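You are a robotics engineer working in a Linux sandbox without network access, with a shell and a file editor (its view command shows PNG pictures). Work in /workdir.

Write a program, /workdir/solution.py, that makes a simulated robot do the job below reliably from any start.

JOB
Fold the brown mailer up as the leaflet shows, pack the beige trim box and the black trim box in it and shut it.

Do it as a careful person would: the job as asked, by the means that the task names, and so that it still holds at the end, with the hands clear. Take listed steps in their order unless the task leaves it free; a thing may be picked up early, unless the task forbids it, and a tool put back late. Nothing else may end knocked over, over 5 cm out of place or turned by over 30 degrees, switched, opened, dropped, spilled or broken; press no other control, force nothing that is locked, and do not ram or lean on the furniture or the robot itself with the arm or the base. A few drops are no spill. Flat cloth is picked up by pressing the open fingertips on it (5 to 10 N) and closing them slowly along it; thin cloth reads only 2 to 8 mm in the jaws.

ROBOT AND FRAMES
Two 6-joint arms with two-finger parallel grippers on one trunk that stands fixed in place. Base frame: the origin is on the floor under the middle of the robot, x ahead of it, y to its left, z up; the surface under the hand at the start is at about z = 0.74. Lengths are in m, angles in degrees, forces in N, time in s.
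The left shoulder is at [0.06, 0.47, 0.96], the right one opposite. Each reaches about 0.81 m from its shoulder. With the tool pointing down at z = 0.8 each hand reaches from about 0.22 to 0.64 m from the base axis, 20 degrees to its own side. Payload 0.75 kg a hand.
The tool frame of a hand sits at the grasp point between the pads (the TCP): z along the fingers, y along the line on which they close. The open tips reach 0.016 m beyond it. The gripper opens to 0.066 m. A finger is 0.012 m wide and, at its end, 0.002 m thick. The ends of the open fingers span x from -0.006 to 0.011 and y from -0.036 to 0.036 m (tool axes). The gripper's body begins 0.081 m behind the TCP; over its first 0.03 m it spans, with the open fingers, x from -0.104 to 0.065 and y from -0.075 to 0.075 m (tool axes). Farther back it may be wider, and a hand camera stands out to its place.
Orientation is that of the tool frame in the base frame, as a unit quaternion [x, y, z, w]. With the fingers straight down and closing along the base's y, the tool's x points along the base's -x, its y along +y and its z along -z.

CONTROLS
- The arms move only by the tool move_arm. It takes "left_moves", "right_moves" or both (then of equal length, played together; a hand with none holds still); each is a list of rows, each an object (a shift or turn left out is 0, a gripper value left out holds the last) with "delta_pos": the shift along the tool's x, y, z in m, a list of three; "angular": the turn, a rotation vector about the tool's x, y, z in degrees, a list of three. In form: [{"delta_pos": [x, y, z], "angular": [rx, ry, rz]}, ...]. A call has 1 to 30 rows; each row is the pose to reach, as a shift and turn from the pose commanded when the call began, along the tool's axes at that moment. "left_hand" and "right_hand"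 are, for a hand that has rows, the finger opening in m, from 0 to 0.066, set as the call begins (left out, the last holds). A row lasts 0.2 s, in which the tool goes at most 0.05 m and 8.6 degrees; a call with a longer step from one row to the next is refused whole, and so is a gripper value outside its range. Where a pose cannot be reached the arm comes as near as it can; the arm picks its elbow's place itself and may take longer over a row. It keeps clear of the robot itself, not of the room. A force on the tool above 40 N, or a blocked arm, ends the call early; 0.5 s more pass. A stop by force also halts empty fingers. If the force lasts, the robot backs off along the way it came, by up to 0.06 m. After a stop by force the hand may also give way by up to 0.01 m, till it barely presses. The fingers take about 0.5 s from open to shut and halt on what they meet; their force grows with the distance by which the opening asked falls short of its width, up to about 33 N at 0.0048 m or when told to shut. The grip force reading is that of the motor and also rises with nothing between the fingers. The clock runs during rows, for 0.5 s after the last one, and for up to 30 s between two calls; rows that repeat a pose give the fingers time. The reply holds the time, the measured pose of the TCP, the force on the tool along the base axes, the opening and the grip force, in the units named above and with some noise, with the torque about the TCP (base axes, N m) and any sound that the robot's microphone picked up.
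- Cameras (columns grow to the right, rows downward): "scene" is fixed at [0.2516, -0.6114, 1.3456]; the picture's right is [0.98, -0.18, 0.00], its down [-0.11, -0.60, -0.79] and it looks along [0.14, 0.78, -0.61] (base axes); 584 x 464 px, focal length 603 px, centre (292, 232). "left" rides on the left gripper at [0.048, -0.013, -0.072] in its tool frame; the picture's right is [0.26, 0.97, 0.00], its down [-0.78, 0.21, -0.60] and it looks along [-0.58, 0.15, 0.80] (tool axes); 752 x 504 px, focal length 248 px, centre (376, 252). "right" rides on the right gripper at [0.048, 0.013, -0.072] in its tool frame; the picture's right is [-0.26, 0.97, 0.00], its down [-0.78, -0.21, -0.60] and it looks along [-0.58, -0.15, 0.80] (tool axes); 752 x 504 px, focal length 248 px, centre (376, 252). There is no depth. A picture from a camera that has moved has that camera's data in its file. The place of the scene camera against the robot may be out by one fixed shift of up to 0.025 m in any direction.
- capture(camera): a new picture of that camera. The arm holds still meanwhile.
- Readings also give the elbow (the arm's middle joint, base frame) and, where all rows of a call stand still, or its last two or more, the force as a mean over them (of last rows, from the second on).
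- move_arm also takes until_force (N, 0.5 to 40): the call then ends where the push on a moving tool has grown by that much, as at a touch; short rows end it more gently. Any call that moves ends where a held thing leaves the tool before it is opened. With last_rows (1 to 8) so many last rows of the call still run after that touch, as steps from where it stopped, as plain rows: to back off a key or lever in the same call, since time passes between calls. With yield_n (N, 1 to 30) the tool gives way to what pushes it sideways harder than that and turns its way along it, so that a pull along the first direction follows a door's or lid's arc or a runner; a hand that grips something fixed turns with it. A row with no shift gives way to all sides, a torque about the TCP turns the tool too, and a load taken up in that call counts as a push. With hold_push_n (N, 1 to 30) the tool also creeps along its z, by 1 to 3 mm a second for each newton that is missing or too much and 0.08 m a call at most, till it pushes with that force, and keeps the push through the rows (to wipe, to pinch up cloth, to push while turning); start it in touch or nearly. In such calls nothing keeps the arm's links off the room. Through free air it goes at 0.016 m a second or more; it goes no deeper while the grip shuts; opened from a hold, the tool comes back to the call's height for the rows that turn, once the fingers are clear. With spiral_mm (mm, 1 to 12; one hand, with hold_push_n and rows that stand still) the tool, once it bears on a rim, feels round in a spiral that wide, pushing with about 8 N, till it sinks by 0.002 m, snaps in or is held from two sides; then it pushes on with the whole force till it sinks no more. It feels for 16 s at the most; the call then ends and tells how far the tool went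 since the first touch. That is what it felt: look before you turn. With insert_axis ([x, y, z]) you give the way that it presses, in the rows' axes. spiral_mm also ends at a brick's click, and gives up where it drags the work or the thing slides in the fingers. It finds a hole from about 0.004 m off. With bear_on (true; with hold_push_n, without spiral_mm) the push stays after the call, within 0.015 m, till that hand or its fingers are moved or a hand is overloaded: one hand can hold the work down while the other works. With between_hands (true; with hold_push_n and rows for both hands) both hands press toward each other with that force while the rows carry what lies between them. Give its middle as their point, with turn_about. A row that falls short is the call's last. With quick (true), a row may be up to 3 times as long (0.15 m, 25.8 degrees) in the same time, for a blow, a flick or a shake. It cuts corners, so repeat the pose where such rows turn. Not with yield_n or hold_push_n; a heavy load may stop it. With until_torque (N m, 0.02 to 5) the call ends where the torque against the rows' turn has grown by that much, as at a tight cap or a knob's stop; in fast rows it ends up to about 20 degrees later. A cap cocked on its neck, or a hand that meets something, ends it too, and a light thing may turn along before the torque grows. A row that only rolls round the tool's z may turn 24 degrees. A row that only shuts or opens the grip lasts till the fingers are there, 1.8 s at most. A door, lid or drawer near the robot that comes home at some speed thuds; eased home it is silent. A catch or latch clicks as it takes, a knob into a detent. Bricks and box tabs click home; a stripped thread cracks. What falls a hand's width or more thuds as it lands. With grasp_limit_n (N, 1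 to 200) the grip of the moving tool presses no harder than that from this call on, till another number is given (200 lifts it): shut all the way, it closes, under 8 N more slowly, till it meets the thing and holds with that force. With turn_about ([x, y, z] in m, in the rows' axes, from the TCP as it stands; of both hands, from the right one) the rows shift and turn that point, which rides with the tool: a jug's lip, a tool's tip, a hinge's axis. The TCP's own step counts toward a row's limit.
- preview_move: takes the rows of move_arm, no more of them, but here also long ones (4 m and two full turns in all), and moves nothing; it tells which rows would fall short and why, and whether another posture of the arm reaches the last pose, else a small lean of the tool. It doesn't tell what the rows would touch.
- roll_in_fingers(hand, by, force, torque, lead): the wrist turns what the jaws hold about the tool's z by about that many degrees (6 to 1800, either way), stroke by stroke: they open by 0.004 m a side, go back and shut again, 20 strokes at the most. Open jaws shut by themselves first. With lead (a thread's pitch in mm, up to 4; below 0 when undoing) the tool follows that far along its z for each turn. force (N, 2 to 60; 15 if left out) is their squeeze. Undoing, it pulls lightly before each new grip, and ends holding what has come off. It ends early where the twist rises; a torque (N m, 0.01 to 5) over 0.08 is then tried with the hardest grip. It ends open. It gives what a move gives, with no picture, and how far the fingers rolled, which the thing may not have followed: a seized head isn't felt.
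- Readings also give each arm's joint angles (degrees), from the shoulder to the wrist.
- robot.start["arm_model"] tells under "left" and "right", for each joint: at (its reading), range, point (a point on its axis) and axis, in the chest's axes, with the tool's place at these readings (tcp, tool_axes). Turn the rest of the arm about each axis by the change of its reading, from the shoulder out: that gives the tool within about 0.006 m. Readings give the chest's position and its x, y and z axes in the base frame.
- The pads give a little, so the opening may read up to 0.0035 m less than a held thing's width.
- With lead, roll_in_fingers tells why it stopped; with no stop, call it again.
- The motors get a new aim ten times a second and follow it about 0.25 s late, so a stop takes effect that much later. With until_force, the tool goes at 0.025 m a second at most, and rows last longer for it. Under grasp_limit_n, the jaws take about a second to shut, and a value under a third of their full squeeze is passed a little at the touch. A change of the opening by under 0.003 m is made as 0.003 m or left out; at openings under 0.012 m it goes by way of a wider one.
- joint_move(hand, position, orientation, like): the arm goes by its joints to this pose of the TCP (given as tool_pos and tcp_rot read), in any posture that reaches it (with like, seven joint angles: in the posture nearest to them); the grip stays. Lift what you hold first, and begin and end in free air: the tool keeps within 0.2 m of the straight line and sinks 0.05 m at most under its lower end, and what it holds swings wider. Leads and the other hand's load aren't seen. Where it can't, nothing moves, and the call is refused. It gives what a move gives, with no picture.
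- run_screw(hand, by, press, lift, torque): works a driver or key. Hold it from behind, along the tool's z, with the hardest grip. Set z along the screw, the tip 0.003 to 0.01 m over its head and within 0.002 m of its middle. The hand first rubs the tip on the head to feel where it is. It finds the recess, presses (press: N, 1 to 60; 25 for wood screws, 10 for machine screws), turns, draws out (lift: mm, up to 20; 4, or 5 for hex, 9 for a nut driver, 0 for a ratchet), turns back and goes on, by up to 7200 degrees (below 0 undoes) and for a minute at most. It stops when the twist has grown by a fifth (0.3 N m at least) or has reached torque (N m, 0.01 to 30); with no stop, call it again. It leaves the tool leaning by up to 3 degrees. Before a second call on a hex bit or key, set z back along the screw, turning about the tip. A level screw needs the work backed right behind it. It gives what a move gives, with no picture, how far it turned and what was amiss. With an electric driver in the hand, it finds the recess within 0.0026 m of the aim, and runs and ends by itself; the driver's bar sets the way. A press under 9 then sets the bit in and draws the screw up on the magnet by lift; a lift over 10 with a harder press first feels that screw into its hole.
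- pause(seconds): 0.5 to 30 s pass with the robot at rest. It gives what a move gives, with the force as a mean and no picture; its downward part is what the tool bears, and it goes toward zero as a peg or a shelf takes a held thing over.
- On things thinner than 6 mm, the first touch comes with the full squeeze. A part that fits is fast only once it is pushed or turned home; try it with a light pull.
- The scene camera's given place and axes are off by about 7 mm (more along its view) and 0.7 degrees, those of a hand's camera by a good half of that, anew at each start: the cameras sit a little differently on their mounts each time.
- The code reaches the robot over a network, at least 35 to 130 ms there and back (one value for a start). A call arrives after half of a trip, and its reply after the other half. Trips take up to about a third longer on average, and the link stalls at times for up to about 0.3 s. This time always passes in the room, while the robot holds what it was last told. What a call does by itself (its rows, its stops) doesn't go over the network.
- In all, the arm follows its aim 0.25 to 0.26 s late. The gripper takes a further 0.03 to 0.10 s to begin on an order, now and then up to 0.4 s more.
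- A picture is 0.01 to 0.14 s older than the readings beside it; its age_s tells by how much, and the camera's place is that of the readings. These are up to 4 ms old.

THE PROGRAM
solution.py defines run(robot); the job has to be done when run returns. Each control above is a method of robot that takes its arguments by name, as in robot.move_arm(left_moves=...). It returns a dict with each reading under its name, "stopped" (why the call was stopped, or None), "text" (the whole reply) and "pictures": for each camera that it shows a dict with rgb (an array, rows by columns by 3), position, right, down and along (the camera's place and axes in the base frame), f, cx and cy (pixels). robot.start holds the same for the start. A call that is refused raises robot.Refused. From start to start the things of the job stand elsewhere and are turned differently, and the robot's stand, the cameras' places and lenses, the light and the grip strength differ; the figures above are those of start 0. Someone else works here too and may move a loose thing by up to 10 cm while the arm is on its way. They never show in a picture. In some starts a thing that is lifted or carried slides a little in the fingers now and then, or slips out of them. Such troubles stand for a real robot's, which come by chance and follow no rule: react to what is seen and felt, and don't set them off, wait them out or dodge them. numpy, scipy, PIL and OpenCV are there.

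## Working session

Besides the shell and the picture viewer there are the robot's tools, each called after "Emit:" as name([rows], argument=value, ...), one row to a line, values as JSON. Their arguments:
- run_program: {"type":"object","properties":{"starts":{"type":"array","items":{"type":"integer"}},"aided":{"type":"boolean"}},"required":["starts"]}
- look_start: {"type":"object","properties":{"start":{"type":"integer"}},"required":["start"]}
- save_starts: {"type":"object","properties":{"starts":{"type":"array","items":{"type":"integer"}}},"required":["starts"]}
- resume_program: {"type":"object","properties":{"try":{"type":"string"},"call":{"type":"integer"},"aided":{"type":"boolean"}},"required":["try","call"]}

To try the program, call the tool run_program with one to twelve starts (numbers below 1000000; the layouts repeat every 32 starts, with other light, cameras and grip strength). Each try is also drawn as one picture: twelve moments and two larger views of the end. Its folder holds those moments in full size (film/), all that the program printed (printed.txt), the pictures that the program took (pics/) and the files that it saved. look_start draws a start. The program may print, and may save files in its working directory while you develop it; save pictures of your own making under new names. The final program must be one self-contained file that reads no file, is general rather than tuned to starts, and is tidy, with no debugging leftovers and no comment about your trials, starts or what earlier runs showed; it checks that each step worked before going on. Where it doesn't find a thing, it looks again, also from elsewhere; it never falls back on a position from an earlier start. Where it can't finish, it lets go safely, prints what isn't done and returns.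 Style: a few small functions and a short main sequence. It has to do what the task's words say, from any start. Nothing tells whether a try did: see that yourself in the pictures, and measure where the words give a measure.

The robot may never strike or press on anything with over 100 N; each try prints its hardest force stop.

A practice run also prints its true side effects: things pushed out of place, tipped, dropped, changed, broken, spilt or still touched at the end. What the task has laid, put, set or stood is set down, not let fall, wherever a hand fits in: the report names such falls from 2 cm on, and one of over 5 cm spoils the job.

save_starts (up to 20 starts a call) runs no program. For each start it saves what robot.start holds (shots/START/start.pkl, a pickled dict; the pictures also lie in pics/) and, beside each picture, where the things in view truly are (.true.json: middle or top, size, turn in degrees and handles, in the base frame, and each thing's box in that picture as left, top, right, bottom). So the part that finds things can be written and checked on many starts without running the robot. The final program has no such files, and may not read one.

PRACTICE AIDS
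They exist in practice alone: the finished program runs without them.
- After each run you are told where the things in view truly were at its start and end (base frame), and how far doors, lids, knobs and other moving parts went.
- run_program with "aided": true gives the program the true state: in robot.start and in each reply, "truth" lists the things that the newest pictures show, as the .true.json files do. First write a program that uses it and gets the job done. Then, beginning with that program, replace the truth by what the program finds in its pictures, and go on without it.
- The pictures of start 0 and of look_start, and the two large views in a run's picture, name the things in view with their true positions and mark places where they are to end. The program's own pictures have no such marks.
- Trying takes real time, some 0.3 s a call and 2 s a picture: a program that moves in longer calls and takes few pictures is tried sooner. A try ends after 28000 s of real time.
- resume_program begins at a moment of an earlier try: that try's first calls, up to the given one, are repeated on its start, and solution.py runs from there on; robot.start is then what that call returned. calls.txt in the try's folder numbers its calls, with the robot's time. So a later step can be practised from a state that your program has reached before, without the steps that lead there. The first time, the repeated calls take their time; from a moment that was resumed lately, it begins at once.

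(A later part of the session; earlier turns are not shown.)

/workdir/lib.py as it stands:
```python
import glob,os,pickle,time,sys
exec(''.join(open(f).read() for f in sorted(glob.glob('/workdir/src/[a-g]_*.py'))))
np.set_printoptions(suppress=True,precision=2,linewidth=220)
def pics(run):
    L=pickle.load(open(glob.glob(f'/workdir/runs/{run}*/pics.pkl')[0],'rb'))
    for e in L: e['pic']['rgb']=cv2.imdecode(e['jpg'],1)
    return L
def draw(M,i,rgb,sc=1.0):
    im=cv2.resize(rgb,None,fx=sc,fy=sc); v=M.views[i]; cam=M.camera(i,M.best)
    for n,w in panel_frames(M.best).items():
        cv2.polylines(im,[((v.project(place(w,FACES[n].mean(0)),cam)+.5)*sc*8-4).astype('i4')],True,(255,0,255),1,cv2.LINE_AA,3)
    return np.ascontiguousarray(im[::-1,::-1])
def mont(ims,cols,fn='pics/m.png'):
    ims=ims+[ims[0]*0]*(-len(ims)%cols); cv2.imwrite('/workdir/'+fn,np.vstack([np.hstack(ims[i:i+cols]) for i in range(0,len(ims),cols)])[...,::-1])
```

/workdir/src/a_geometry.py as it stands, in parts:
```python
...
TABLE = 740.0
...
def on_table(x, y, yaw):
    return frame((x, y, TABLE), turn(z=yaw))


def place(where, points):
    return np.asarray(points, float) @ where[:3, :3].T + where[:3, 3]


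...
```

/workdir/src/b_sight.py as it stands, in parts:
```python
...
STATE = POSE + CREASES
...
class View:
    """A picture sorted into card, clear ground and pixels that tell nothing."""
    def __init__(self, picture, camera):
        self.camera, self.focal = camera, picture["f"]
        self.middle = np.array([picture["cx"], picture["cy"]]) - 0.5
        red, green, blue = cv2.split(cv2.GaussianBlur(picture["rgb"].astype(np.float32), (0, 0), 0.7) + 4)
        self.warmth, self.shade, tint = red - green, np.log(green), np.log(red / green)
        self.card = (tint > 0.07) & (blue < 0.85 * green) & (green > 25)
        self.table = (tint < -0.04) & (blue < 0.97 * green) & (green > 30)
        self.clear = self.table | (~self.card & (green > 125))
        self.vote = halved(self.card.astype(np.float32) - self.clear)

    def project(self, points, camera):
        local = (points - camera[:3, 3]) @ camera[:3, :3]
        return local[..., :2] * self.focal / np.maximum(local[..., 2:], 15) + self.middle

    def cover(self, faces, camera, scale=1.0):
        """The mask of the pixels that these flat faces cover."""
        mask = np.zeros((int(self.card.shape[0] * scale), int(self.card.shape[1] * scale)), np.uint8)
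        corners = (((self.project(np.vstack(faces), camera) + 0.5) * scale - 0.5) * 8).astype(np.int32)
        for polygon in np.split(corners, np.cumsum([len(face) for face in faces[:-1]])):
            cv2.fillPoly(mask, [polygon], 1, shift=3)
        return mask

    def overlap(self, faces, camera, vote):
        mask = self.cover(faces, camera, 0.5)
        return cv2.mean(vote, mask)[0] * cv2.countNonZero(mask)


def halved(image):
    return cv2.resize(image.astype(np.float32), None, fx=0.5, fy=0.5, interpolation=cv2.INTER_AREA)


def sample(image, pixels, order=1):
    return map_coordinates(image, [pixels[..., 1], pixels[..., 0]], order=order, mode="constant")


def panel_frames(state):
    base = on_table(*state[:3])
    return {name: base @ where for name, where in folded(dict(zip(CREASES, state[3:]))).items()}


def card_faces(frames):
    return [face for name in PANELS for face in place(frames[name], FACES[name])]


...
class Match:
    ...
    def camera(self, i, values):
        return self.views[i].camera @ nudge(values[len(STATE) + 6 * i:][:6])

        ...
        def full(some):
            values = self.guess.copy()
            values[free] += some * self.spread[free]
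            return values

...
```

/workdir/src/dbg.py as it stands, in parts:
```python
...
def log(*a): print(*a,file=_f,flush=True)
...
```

View /workdir/pics/m.png

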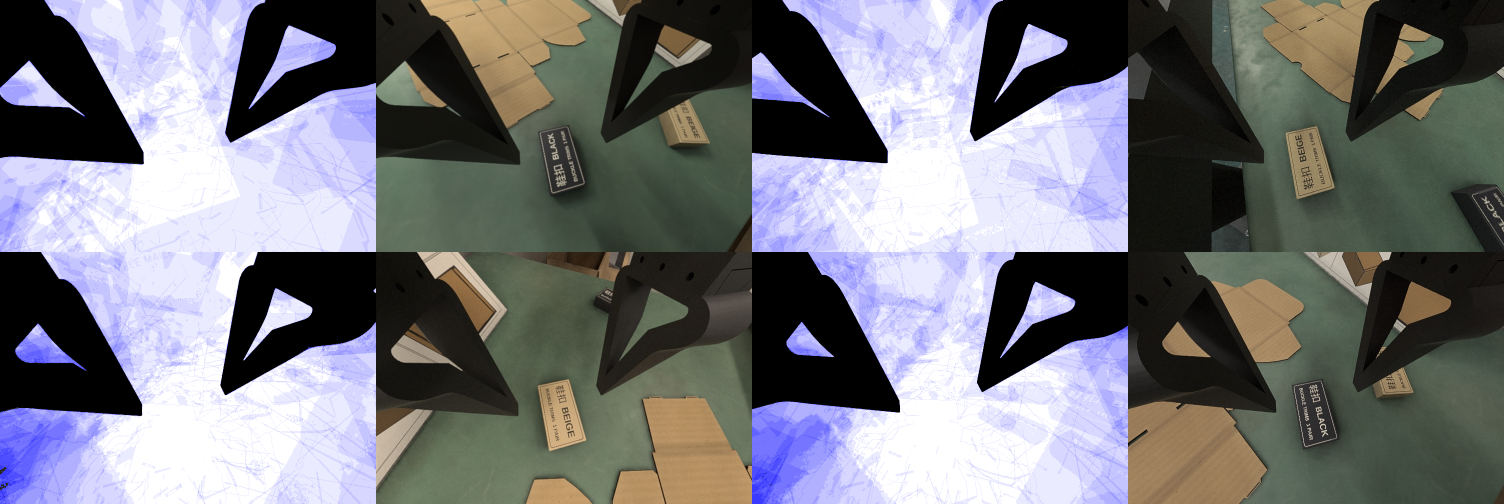

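```bash
cd /workdir; cp -r src src_bak2; python3 - <<'E'
import re
p='src/b_sight.py'; s=open(p).read()
s=s.replace('''        self.warmth, self.shade, tint = red - green, np.log(green), np.log(red / green)
        self.card = (tint > 0.07) & (blue < 0.85 * green) & (green > 25)
        self.table = (tint < -0.04) & (blue < 0.97 * green) & (green > 30)
        self.clear = self.table | (~self.card & (green > 125))
        self.vote = halved(self.card.astype(np.float32) - self.clear)
''','''        self.warmth, self.shade, self.tint = red - green, np.log(green), np.log(red / green)
        self.card = (self.tint > 0.07) & (blue < 0.85 * green) & (green > 25)
        self.table = (self.tint < -0.04) & (blue < 0.97 * green) & (green > 30)
        self.clear = self.table | (~self.card & (green > 125))
        self.dark = self.shade < np.log(np.percentile(green, 75)) - 0.6
        self.vote = halved(self.card.astype(np.float32) - self.clear)
''')
s=s.replace('''    def cover(self, faces''','''    def ground(self):
        """The x and the y at which each pixel's ray meets the table's plane."""
        pixels = np.dstack(np.indices(self.card.shape)[::-1])
        rays = np.dstack([(pixels - self.middle) / self.focal, np.ones(self.card.shape)]) @ self.camera[:3, :3].T
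        reach = (TABLE - self.camera[2, 3]) / np.minimum(rays[..., 2], -1e-3)
        return [self.camera[i, 3] + rays[..., i] * reach for i in (0, 1)]

    def cover(self, faces''')
open(p,'w').write(s)
open('src/b_things.py','w').write('''

def find_edge(views):
    """The y at which the table ends on the right."""
    balance = np.zeros(450)
    for view in views:
        x, y = view.ground()
        strip = view.unhidden & (abs(x - 560) < 80)
        balance += np.histogram(-y[strip], 450, (100, 550), weights=view.table[strip] - 0.5)[0]
    return -100.0 - np.argmax(np.cumsum(balance))


def box_faces(box, margin=0, floor=0):
    """The top and the four sides of a trim box at (x, y, yaw)."""
    outline = np.array([(-1, -1), (1, -1), (1, 1), (-1, 1)]) * (21 + margin, 38 + margin)
    bottom, top = (place(on_table(*box), np.column_stack([outline, np.full(4, floor + w)])) for w in (0, 20))
    return [top] + [np.array([top[i - 1], top[i], bottom[i], bottom[i - 1]]) for i in range(4)]


class BoxFinder:
    """Finds trim boxes by their silhouettes against the green table."""

    def __init__(self, views, mailer, edge):
        self.views, self.votes = views, []
        card = card_faces(panel_frames([mailer[name] for name in STATE]))
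        for view in views:
            x, y = view.ground()
            covered = cv2.dilate(view.cover(card, view.camera), np.ones((7, 7)))
            told = view.unhidden & (covered == 0) & (abs(x - 470) < 235) & (y > edge + 3)
            bare = view.table & (view.tint < np.median(view.tint[view.table]) / 2)
            self.votes.append(halved(told * np.where(bare, -1, view.card | view.dark)))

    def tally(self, faces):
        """The votes for a box, the votes against it and the pixels within a silhouette."""
        within = np.concatenate([vote[view.cover(faces, view.camera, 0.5) > 0]
                                 for view, vote in zip(self.views, self.votes)])
        return np.array([within[within > 0].sum(), -within[within < 0].sum(), len(within) + 1])

    def score(self, box):
        faces = box_faces(box)
        return sum(view.overlap(faces, view.camera, vote) for view, vote in zip(self.views, self.votes))

    def fit(self, x, y):
        """The box near a place that fits best."""
        box = max((np.array([x, y, yaw], float) for yaw in range(0, 180, 15)), key=self.score)
        for size in (8, 8, 4, 4, 2, 2, 1):
            for step in np.eye(3) * size:
                box = max((box + k * step for k in (0, -1, 1, -2, 2)), key=self.score)
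        return box

    def is_box(self, box):
        """Whether a silhouette is filled, with bare table round it."""
        inside = self.tally(box_faces(box))
        ring = self.tally(box_faces(box, 14)) - self.tally(box_faces(box, 4))
        return inside[0] > max(0.25 * inside[2], 3 * inside[1]) and ring[1] > max(0.2 * ring[2], 2 * ring[0])

    def boxes(self):
        grid = np.stack(np.meshgrid(np.arange(240, 680, 4), np.arange(-440, 280, 4), TABLE + 12), axis=-1)[:, :, 0]
        plan = sum(sample(vote, view.project(grid, view.camera) / 2) for view, vote in zip(self.views, self.votes))
        plan, found = cv2.blur(plan, (8, 8)), []
        while plan.max() > 0.3:
            seed = grid.reshape(-1, 3)[plan.argmax(), :2]
            box = self.fit(*seed)
            plan[np.linalg.norm(grid[..., :2] - seed, axis=2) < 28] = 0
            if self.is_box(box) and all(np.hypot(*(box - other)[:2]) > 36 for other in found):
                found.append(box)
        return found
''')
E
cat > t15.py <<'E'
from lib import *
import itertools
def sight(L,h='right'):
    V=[View(e['pic'],e['camera']) for e in L if e['h']==h and 'sight_blank' in e['who']]
    return cv2.erode((np.mean([(v.clear|v.card)&~v.dark for v in V],axis=0)>0.2).astype('u1'),np.ones((5,5)))>0
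LAY=eval([l for l in open('src/dbg.py') if l.startswith('LAYOUTS')][0][8:])
for r in sys.argv[1:]:
    L=pics(r); un=sight(L); edge=LAY[int(r.split('start')[1])%32][3]
    S=[e for e in L if 'survey' in e['who'] or 'spot' in e['who']]; i=0; print(r,edge)
    while i<len(S):
        g=S[i:i+(2 if 'survey' in S[i]['who'] else 1)]; i+=len(g); V=[View(e['pic'],e['camera']) for e in g]
        for v in V: v.unhidden=un
        t0=time.time(); e=find_edge(V) if len(g)==2 else edge; F=BoxFinder(V,g[-1]['belief'],e); B=F.boxes(); o=[]
        T=[np.array([b['centre'][0]*1000,b['centre'][1]*1000,b['yaw']-90])+g[-1]['gauge'] for b in g[-1]['boxes']]
        for b in B:
            d=b-min(T,key=lambda t:np.hypot(*(t-b)[:2])); d[2]=(d[2]+90)%180-90; a=F.tally(box_faces(b)); ring=F.tally(box_faces(b,14))-F.tally(box_faces(b,4))
            o.append(f'{b[:2]} {d.round()} {(a[:2]/a[2]).round(2)}{(ring[:2]/ring[2]).round(2)}')
        print(' ',g[-1]['n'],len(g),e,'%.1fs'%(time.time()-t0),' | '.join(o))
E
python3 t15.py 113_start8 113_start1 113_start16 113_start2
```

```text
113_start8 -280
  92 2 -280.0 0.3s [ 628. -148.] [ 3.  1. -4.] [0.85 0.02][0.   0.97] | [506. -62.] [3. 2. 4.] [0.36 0.11][0.   0.84]
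  109 2 -280.0 0.3s [ 628. -147.] [3. 2. 1.] [0.84 0.01][0.   0.97] | [444. -98.] [2. 1. 0.] [0.46 0.09][0.   0.95]
  112 1 -280 0.1s [ 625. -147.] [0. 2. 3.] [0.74 0.  ][0.   0.68] | [442. -98.] [0. 1. 1.] [0.49 0.03][0.   0.93]
  130 2 -281.0 0.3s [ 628. -146.] [3. 3. 2.] [0.85 0.02][0.   0.97] | [ 286. -216.] [2. 2. 0.] [0.36 0.06][0. 1.]
  144 2 -280.0 0.3s [ 556. -146.] [1. 0. 2.] [0.88 0.02][0. 1.] | [ 286. -220.] [ 2. -2.  0.] [0.36 0.05][0.   0.91]
  160 2 -280.0 0.2s [ 490. -139.] [1. 1. 0.] [0.9  0.01][0. 1.] | [ 286. -218.] [2. 0. 0.] [0.36 0.04][0.   0.96]
  163 1 -280 0.0s [ 490. -140.] [1. 0. 0.] [0.96 0.01][0. 1.]
  182 2 -280.0 0.2s [ 350. -220.] [0. 1. 1.] [0.91 0.02][0.   0.84] | [ 287. -217.] [3. 1. 2.] [0.38 0.06][0.   0.98]
113_start1 -230
  91 2 -233.0 0.2s [ 450. -158.] [-0.  1. -2.] [0.53 0.12][0. 1.] | [273. -28.] [-0. -1. -2.] [0.88 0.02][0.   0.93]
  94 1 -230 0.1s [273. -29.] [-0. -2.  0.] [0.91 0.02][0.   0.93] | [ 448. -162.] [-2. -3.  1.] [0.78 0.02][0. 1.]
  112 2 -232.0 0.2s [ 450. -160.] [-0. -1. -2.] [0.52 0.13][0. 1.] | [ 285. -176.] [-0. -1.  0.] [0.87 0.01][0.  0.9]
113_start16 -430
  175 2 -434.0 0.6s [495. -95.] [-1. -1.  0.] [0.92 0.01][0. 1.] | [ 460. -334.] [-1. -1. -6.] [0.4  0.05][0.   0.77]
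  178 1 -430 0.1s [494. -93.] [-2.  1. -1.] [0.97 0.  ][0. 1.] | [ 680. -200.] [ 184. -106.  -33.] [ 0.26 -0.  ][0.   0.26]
  195 2 -435.0 0.5s [ 676. -153.] [215. 180. -57.] [0.45 0.01][0.09 0.23] | [ 285. -373.] [-4.  1.  1.] [0.94 0.01][0.   0.77] | [ 462. -336.] [ 1. -3.  0.] [0.4  0.05][0.   0.77]
  509 2 -435.0 0.5s [ 676. -155.] [215. 178. -47.] [0.5  0.01][0.1  0.23] | [ 286. -372.] [-3.  2. -1.] [0.94 0.01][0.   0.79] | [ 460. -336.] [-1. -3. -2.] [0.36 0.05][0.   0.76]
  513 1 -430 0.1s [ 285. -375.] [-4. -1.  0.] [0.96 0.01][0.   0.89]
  534 2 -434.0 0.4s [ 676. -156.] [215. 177. -49.] [0.5  0.01][0.09 0.22] | [ 460. -336.] [-1. -3. -4.] [0.36 0.05][0.   0.77]
  538 1 -430 0.1s [ 458. -334.] [-3. -1. -1.] [0.47 0.02][0. 1.]
  558 2 -434.0 0.3s [ 677. -156.] [ 298. -171.   73.] [0.49 0.01][0.08 0.21]
113_start2 -330
  93 2 -337.0 0.6s [ 555. -159.] [-1. -3.  0.] [0.86 0.02][0. 1.] | [ 432. -144.] [ 0. -2. -1.] [0.56 0.07][0. 1.] | [ 674. -100.] [118.  56.  24.] [0.48 0.  ][0.14 0.29]
  96 1 -330 0.1s [ 560. -160.] [  4.  -4. -17.] [0.38 0.04][0.01 0.55] | [ 430. -144.] [-2. -2. -1.] [0.61 0.04][0. 1.]
  115 2 -337.0 0.5s [ 554. -160.] [-2. -4. -1.] [0.86 0.03][0. 1.] | [ 288. -274.] [-3. -0.  0.] [0.42 0.07][0.   0.87] | [678. -88.] [122.  68.  10.] [0.49 0.01][0.1 0.2]
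  129 2 -337.0 0.4s [ 486. -167.] [-1. -3. -1.] [0.87 0.02][0. 1.] | [ 288. -277.] [-3. -3.  0.] [0.41 0.09][0.   0.82]
  132 1 -330 0.1s [ 483. -167.] [-4. -3.  0.] [0.95 0.01][0. 1.]
  149 2 -337.0 0.5s [ 360. -275.] [-2.  1. -2.] [0.93 0.01][0.   0.78] | [ 288. -276.] [-3. -2.  0.] [0.4  0.08][0.   0.84]
```

```bash
cd /workdir; python3 - <<'E'
p='src/b_things.py'; s=open(p).read()
s=s.replace("view.card | view.dark)))","~view.table | view.dark)))")
s=s.replace("inside[0] > max(0.25 * inside[2], 3 * inside[1]) and ring[1] > max(0.2 * ring[2], 2 * ring[0])","inside[0] > max(0.35 * inside[2], 3 * inside[1]) and ring[1] > max(0.35 * ring[2], 2 * ring[0])")
open(p,'w').write(s)
E
python3 t15.py 113_start8 113_start16 113_start2 112_start0 112_start25 105_start17 | cut -c1-200
```

```text
113_start8 -280
  92 2 -280.0 0.3s [ 628. -147.] [ 3.  2. -2.] [0.93 0.01][0.   0.96] | [504. -65.] [ 1. -1.  3.] [0.81 0.1 ][0.   0.86]
  109 2 -280.0 0.3s [ 627. -147.] [2. 2. 1.] [0.95 0.  ][0.   0.97] | [444. -98.] [2. 1. 0.] [0.84 0.09][0.   0.95]
  112 1 -280 0.1s [ 626. -147.] [ 1.  2. -1.] [0.76 0.  ][0.   0.69] | [442. -98.] [0. 1. 1.] [0.93 0.03][0.   0.93]
  130 2 -281.0 0.3s [ 629. -148.] [ 4.  1. -1.] [0.94 0.01][0.   0.97] | [ 288. -220.] [ 4. -2. -4.] [0.89 0.06][0.   0.92]
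  144 2 -280.0 0.3s [ 557. -144.] [2. 2. 0.] [0.95 0.01][0. 1.] | [ 286. -220.] [ 2. -2.  0.] [0.9  0.04][0.   0.91]
  160 2 -280.0 0.2s [ 491. -138.] [2. 2. 0.] [0.94 0.01][0. 1.] | [ 286. -218.] [2. 0. 0.] [0.89 0.04][0.   0.96]
  163 1 -280 0.0s [ 489. -140.] [ 0.  0. -1.] [0.98 0.01][0. 1.]
  182 2 -280.0 0.2s [ 351. -219.] [ 1.  2. -1.] [0.97 0.  ][0.   0.88] | [ 286. -218.] [2. 0. 0.] [0.9  0.04][0.   0.95]
113_start16 -430
  175 2 -434.0 0.9s [496. -96.] [ 0. -2.  1.] [0.98 0.  ][0. 1.] | [ 457. -333.] [-4.  0. -4.] [0.56 0.07][0.   0.78]
  178 1 -430 0.2s [ 674. -204.] [ 178. -110.  -31.] [0.58 0.  ][0.01 0.38] | [494. -94.] [-2.  0. -1.] [0.98 0.  ][0. 1.] | [666.  -6.] [170.  88. -32.] [0.81 0.  ][0.   0.56] | [ 468. -356.] [  7. -2
  195 2 -435.0 0.7s [ 461. -335.] [ 0. -2. -1.] [0.58 0.03][0.   0.74] | [ 286. -373.] [-3.  1. -1.] [0.97 0.  ][0.   0.78]
  509 2 -435.0 0.6s [ 460. -336.] [-1. -3. -2.] [0.58 0.04][0.   0.76] | [ 286. -374.] [-3.  0. -1.] [0.96 0.  ][0.   0.77]
  513 1 -430 0.1s [ 285. -374.] [-4.  0. -1.] [0.99 0.  ][0.   0.92]
  534 2 -434.0 0.5s [ 460. -336.] [-1. -3. -4.] [0.58 0.04][0.   0.77]
  538 1 -430 0.1s [ 458. -334.] [-3. -1. -1.] [0.95 0.02][0. 1.]
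  558 2 -434.0 0.5s [ 676. -201.] [ 297. -216.   88.] [ 0.73 -0.  ][0.15 0.43]
113_start2 -330
  93 2 -337.0 0.8s [ 555. -158.] [-1. -2. -2.] [0.92 0.01][0. 1.] | [ 432. -144.] [ 0. -2. -1.] [0.87 0.06][0. 1.]
  96 1 -330 0.3s [ 430. -144.] [-2. -2. -1.] [0.92 0.04][0. 1.] | [ 560. -160.] [  4.  -4. -17.] [0.39 0.03][0.01 0.55] | [668.  24.] [112. 180.  36.] [0.64 0.02][0.15 0.38]
  115 2 -337.0 0.7s [ 555. -158.] [-1. -2. -2.] [0.95 0.  ][0. 1.] | [ 288. -274.] [-3. -0.  0.] [0.87 0.06][0.   0.87]
  129 2 -337.0 0.7s [ 487. -166.] [ 0. -2. -1.] [0.96 0.01][0. 1.] | [ 668. -128.] [181.  36.  24.] [0.77 0.02][0.2  0.43] | [ 288. -277.] [-3. -3.  0.] [0.86 0.08][0.   0.82]
  132 1 -330 0.3s [ 484. -166.] [-3. -2. -1.] [0.97 0.01][0. 1.]
  149 2 -337.0 0.7s [ 359. -277.] [-3. -1.  0.] [0.96 0.01][0.   0.68] | [ 288. -276.] [-3. -2.  0.] [0.86 0.07][0.   0.84]
112_start0 -330
  94 2 -335.0 0.8s [ 514. -160.] [-2. -3.  1.] [0.79 0.13][0. 1.] | [ 361. -188.] [-5. -1. -1.] [0.94 0.01][0. 1.] | [668. 236.] [152. 393. -68.] [0.41 0.  ][0.09 0.38]
  97 1 -330 0.1s [ 360. -188.] [-6. -1. -2.] [0.94 0.03][0. 1.]
  114 2 -335.0 0.9s [ 516. -162.] [ 0. -5.  1.] [0.77 0.13][0. 1.] | [ 285. -283.] [-6. -2. -1.] [0.96 0.  ][0.   0.73]
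  118 1 -330 0.3s [ 511. -162.] [-5. -5. -1.] [0.91 0.05][0. 1.]
  135 2 -335.0 0.8s [ 360. -272.] [-6.  0.  2.] [0.88 0.07][0.   0.85] | [ 286. -281.] [-5.  0. -1.] [0.97 0.  ][0.   0.75] | [664. 228.] [298. 500.   1.] [0.42 0.  ][0.1  0.38]
112_start25 -280
  94 2 -283.0 0.4s [619. -96.] [ 3. -1.  4.] [0.83 0.08][0.04 0.85] | [510. -65.] [ 1. -0.  2.] [0.73 0.01][0.   0.89]
  98 1 -280 0.1s [508. -67.] [-1. -2.  1.] [0.98 0.  ][0.   0.96] | [620. -76.] [ 4. 19. 86.] [0.95 0.04][0. 1.]
  118 2 -283.0 0.3s [ 617. -100.] [ 1. -5. -1.] [0.82 0.09][0.   0.97] | [ 284. -222.] [-3.  1.  3.] [0.95 0.01][0.   0.84]
  134 2 -283.0 0.3s [ 550. -108.] [ 1. -1.  3.] [0.86 0.06][0.  0.9] | [ 286. -221.] [-1.  2.  1.] [0.98 0.  ][0.   0.86]
  138 1 -280 0.1s [ 548. -109.] [-1. -2.  1.] [0.94 0.03][0.   0.94]
  158 2 -283.0 0.2s [ 355. -224.] [-1.  1. -0.] [0.89 0.05][0.   0.81] | [ 284. -222.] [-3.  1.  2.] [0.97 0.01][0.   0.82]
105_start17 -380
  94 2 -380.0 0.9s [ 520. -136.] [4. 2. 0.] [0.8  0.13][0. 1.] | [ 276. -227.] [ 4. -0. -1.] [0.95 0.03][0. 1.]
  97 1 -380 0.1s [ 272. -225.] [-0.  2.  1.] [0.95 0.  ][0.   0.72]
  116 2 -381.0 0.9s [ 519. -137.] [3. 1. 5.] [0.78 0.13][0. 1.] | [ 284. -324.] [-1.  2. -1.] [0.97 0.01][0.   0.74]
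  119 1 -380 0.4s [ 517. -136.] [ 1.  2. -1.] [0.93 0.03][0.   0.98]
  139 2 -380.0 0.9s [ 358. -323.] [ 1. -0.  2.] [0.89 0.06][0.   0.74] | [ 285. -325.] [-0.  1.  0.] [ 0.99 -0.  ][0.   0.74]
```

```bash
cd /workdir; python3 - <<'E'
p='src/b_things.py'; s=open(p).read()
s=s.replace("(abs(x - 470) < 235)","(x > 235)")
s=s.replace("np.arange(240, 680, 4)","np.arange(240, 660, 4)")
open(p,'w').write(s)
E
python3 t15.py 113_start8 113_start16 113_start2 112_start0 112_start25 105_start17 105_start25 105_start0 113_start1| grep -v "^ *[0-9]* 1 " | cut -c1-200
```

```text
113_start8 -280
  92 2 -280.0 0.3s [ 628. -147.] [ 3.  2. -2.] [0.93 0.01][0. 1.] | [504. -65.] [ 1. -1.  3.] [0.81 0.1 ][0.   0.86]
  109 2 -280.0 0.3s [ 627. -147.] [2. 2. 1.] [0.95 0.  ][0. 1.] | [444. -98.] [2. 1. 0.] [0.84 0.09][0.   0.95]
  130 2 -281.0 0.3s [ 629. -148.] [ 4.  1. -1.] [0.94 0.01][0.   0.99] | [ 288. -220.] [ 4. -2. -4.] [0.89 0.06][0.   0.92]
  144 2 -280.0 0.3s [ 557. -144.] [2. 2. 0.] [0.95 0.01][0. 1.] | [ 286. -220.] [ 2. -2.  0.] [0.9  0.04][0.   0.91]
  160 2 -280.0 0.2s [ 491. -138.] [2. 2. 0.] [0.94 0.01][0. 1.] | [ 286. -218.] [2. 0. 0.] [0.89 0.04][0.   0.96]
  182 2 -280.0 0.2s [ 351. -219.] [ 1.  2. -1.] [0.97 0.  ][0.   0.88] | [ 286. -218.] [2. 0. 0.] [0.9  0.04][0.   0.95]
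113_start16 -430
  175 2 -434.0 0.6s [496. -96.] [ 0. -2.  1.] [0.98 0.  ][0. 1.] | [ 457. -333.] [-4.  0. -4.] [0.56 0.07][0.   0.78]
  195 2 -435.0 0.6s [ 461. -335.] [ 0. -2. -1.] [0.58 0.03][0.   0.74] | [ 286. -373.] [-3.  1. -1.] [0.97 0.  ][0.   0.78]
  509 2 -435.0 0.5s [ 460. -336.] [-1. -3. -2.] [0.58 0.04][0.   0.76] | [ 286. -374.] [-3.  0. -1.] [0.96 0.  ][0.   0.77]
  534 2 -434.0 0.4s [ 460. -336.] [-1. -3. -4.] [0.58 0.04][0.   0.77]
  558 2 -434.0 0.3s 
113_start2 -330
  93 2 -337.0 0.6s [ 555. -158.] [-1. -2. -2.] [0.92 0.01][0. 1.] | [ 432. -144.] [ 0. -2. -1.] [0.87 0.06][0. 1.]
  115 2 -337.0 0.6s [ 555. -158.] [-1. -2. -2.] [0.95 0.  ][0. 1.] | [ 288. -274.] [-3. -0.  0.] [0.87 0.06][0.   0.87]
  129 2 -337.0 0.6s [ 487. -166.] [ 0. -2. -1.] [0.96 0.01][0. 1.] | [ 288. -277.] [-3. -3.  0.] [0.86 0.08][0.   0.82]
  149 2 -337.0 0.6s [ 359. -277.] [-3. -1.  0.] [0.96 0.01][0.   0.68] | [ 288. -276.] [-3. -2.  0.] [0.86 0.07][0.   0.84]
112_start0 -330
  94 2 -335.0 0.5s [ 514. -160.] [-2. -3.  1.] [0.79 0.13][0. 1.] | [ 361. -188.] [-5. -1. -1.] [0.94 0.01][0. 1.]
  114 2 -335.0 0.6s [ 516. -162.] [ 0. -5.  1.] [0.77 0.13][0. 1.] | [ 285. -283.] [-6. -2. -1.] [0.96 0.  ][0.   0.73]
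  135 2 -335.0 0.6s [ 360. -272.] [-6.  0.  2.] [0.88 0.07][0.   0.85] | [ 286. -281.] [-5.  0. -1.] [0.97 0.  ][0.   0.75]
112_start25 -280
  94 2 -283.0 0.3s [619. -96.] [ 3. -1.  4.] [0.83 0.08][0.04 0.86] | [510. -65.] [ 1. -0.  2.] [0.73 0.01][0.   0.89]
  118 2 -283.0 0.3s [ 617. -100.] [ 1. -5. -1.] [0.82 0.09][0.   0.97] | [ 284. -222.] [-3.  1.  3.] [0.95 0.01][0.   0.84]
  134 2 -283.0 0.3s [ 550. -108.] [ 1. -1.  3.] [0.86 0.06][0.  0.9] | [ 286. -221.] [-1.  2.  1.] [0.98 0.  ][0.   0.86]
  158 2 -283.0 0.2s [ 355. -224.] [-1.  1. -0.] [0.89 0.05][0.   0.81] | [ 284. -222.] [-3.  1.  2.] [0.97 0.01][0.   0.82]
105_start17 -380
  94 2 -380.0 0.6s [ 520. -136.] [4. 2. 0.] [0.8  0.13][0. 1.] | [ 276. -227.] [ 4. -0. -1.] [0.95 0.03][0. 1.]
  116 2 -381.0 0.6s [ 519. -137.] [3. 1. 5.] [0.78 0.13][0. 1.] | [ 284. -324.] [-1.  2. -1.] [0.97 0.01][0.   0.74]
  139 2 -380.0 0.7s [ 358. -323.] [ 1. -0.  2.] [0.89 0.06][0.   0.74] | [ 285. -325.] [-0.  1.  0.] [ 0.99 -0.  ][0.   0.74]
105_start25 -280
  93 2 -283.0 0.3s [ 622. -100.] [ 5. -6.  3.] [0.81 0.11][0.01 0.92] | [511. -66.] [ 1. -2.  2.] [0.74 0.01][0.   0.88]
  117 2 -283.0 0.3s [618. -98.] [ 1. -4.  3.] [0.83 0.09][0.   0.92] | [ 287. -222.] [-3.  0.  2.] [0.97 0.01][0.   0.83]
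  131 2 -283.0 0.3s [ 548. -110.] [ 0. -1. -4.] [0.87 0.05][0.  0.9] | [ 287. -222.] [-3.  0.  1.] [0.98 0.  ][0.   0.82]
  152 2 -283.0 0.2s [ 360. -222.] [-3.  1. -0.] [0.9  0.06][0.   0.85] | [ 288. -222.] [-2.  0.  1.] [ 0.99 -0.  ][0.   0.84]
105_start0 -330
  94 2 -335.0 0.5s [ 514. -162.] [-1. -5.  5.] [0.79 0.12][0. 1.] | [ 364. -192.] [-1. -5.  2.] [0.89 0.07][0.01 0.99]
  115 2 -334.0 0.6s [ 515. -160.] [-0. -3.  3.] [0.79 0.11][0. 1.] | [ 286. -279.] [-5.  0. -1.] [0.94 0.01][0.   0.74]
  136 2 -335.0 0.6s [ 360. -274.] [-6. -1.  0.] [0.86 0.1 ][0.   0.79] | [ 287. -279.] [-4.  0. -1.] [0.96 0.01][0.   0.77]
113_start1 -230
  91 2 -233.0 0.2s [ 453. -160.] [ 3. -1. -1.] [0.84 0.1 ][0. 1.] | [274. -28.] [ 1. -1.  1.] [0.95 0.02][0.   0.96]
  112 2 -232.0 0.2s [ 452. -158.] [2. 1. 1.] [0.81 0.11][0. 1.] | [ 285. -176.] [-0. -1.  0.] [0.97 0.  ][0.  0.9]
```

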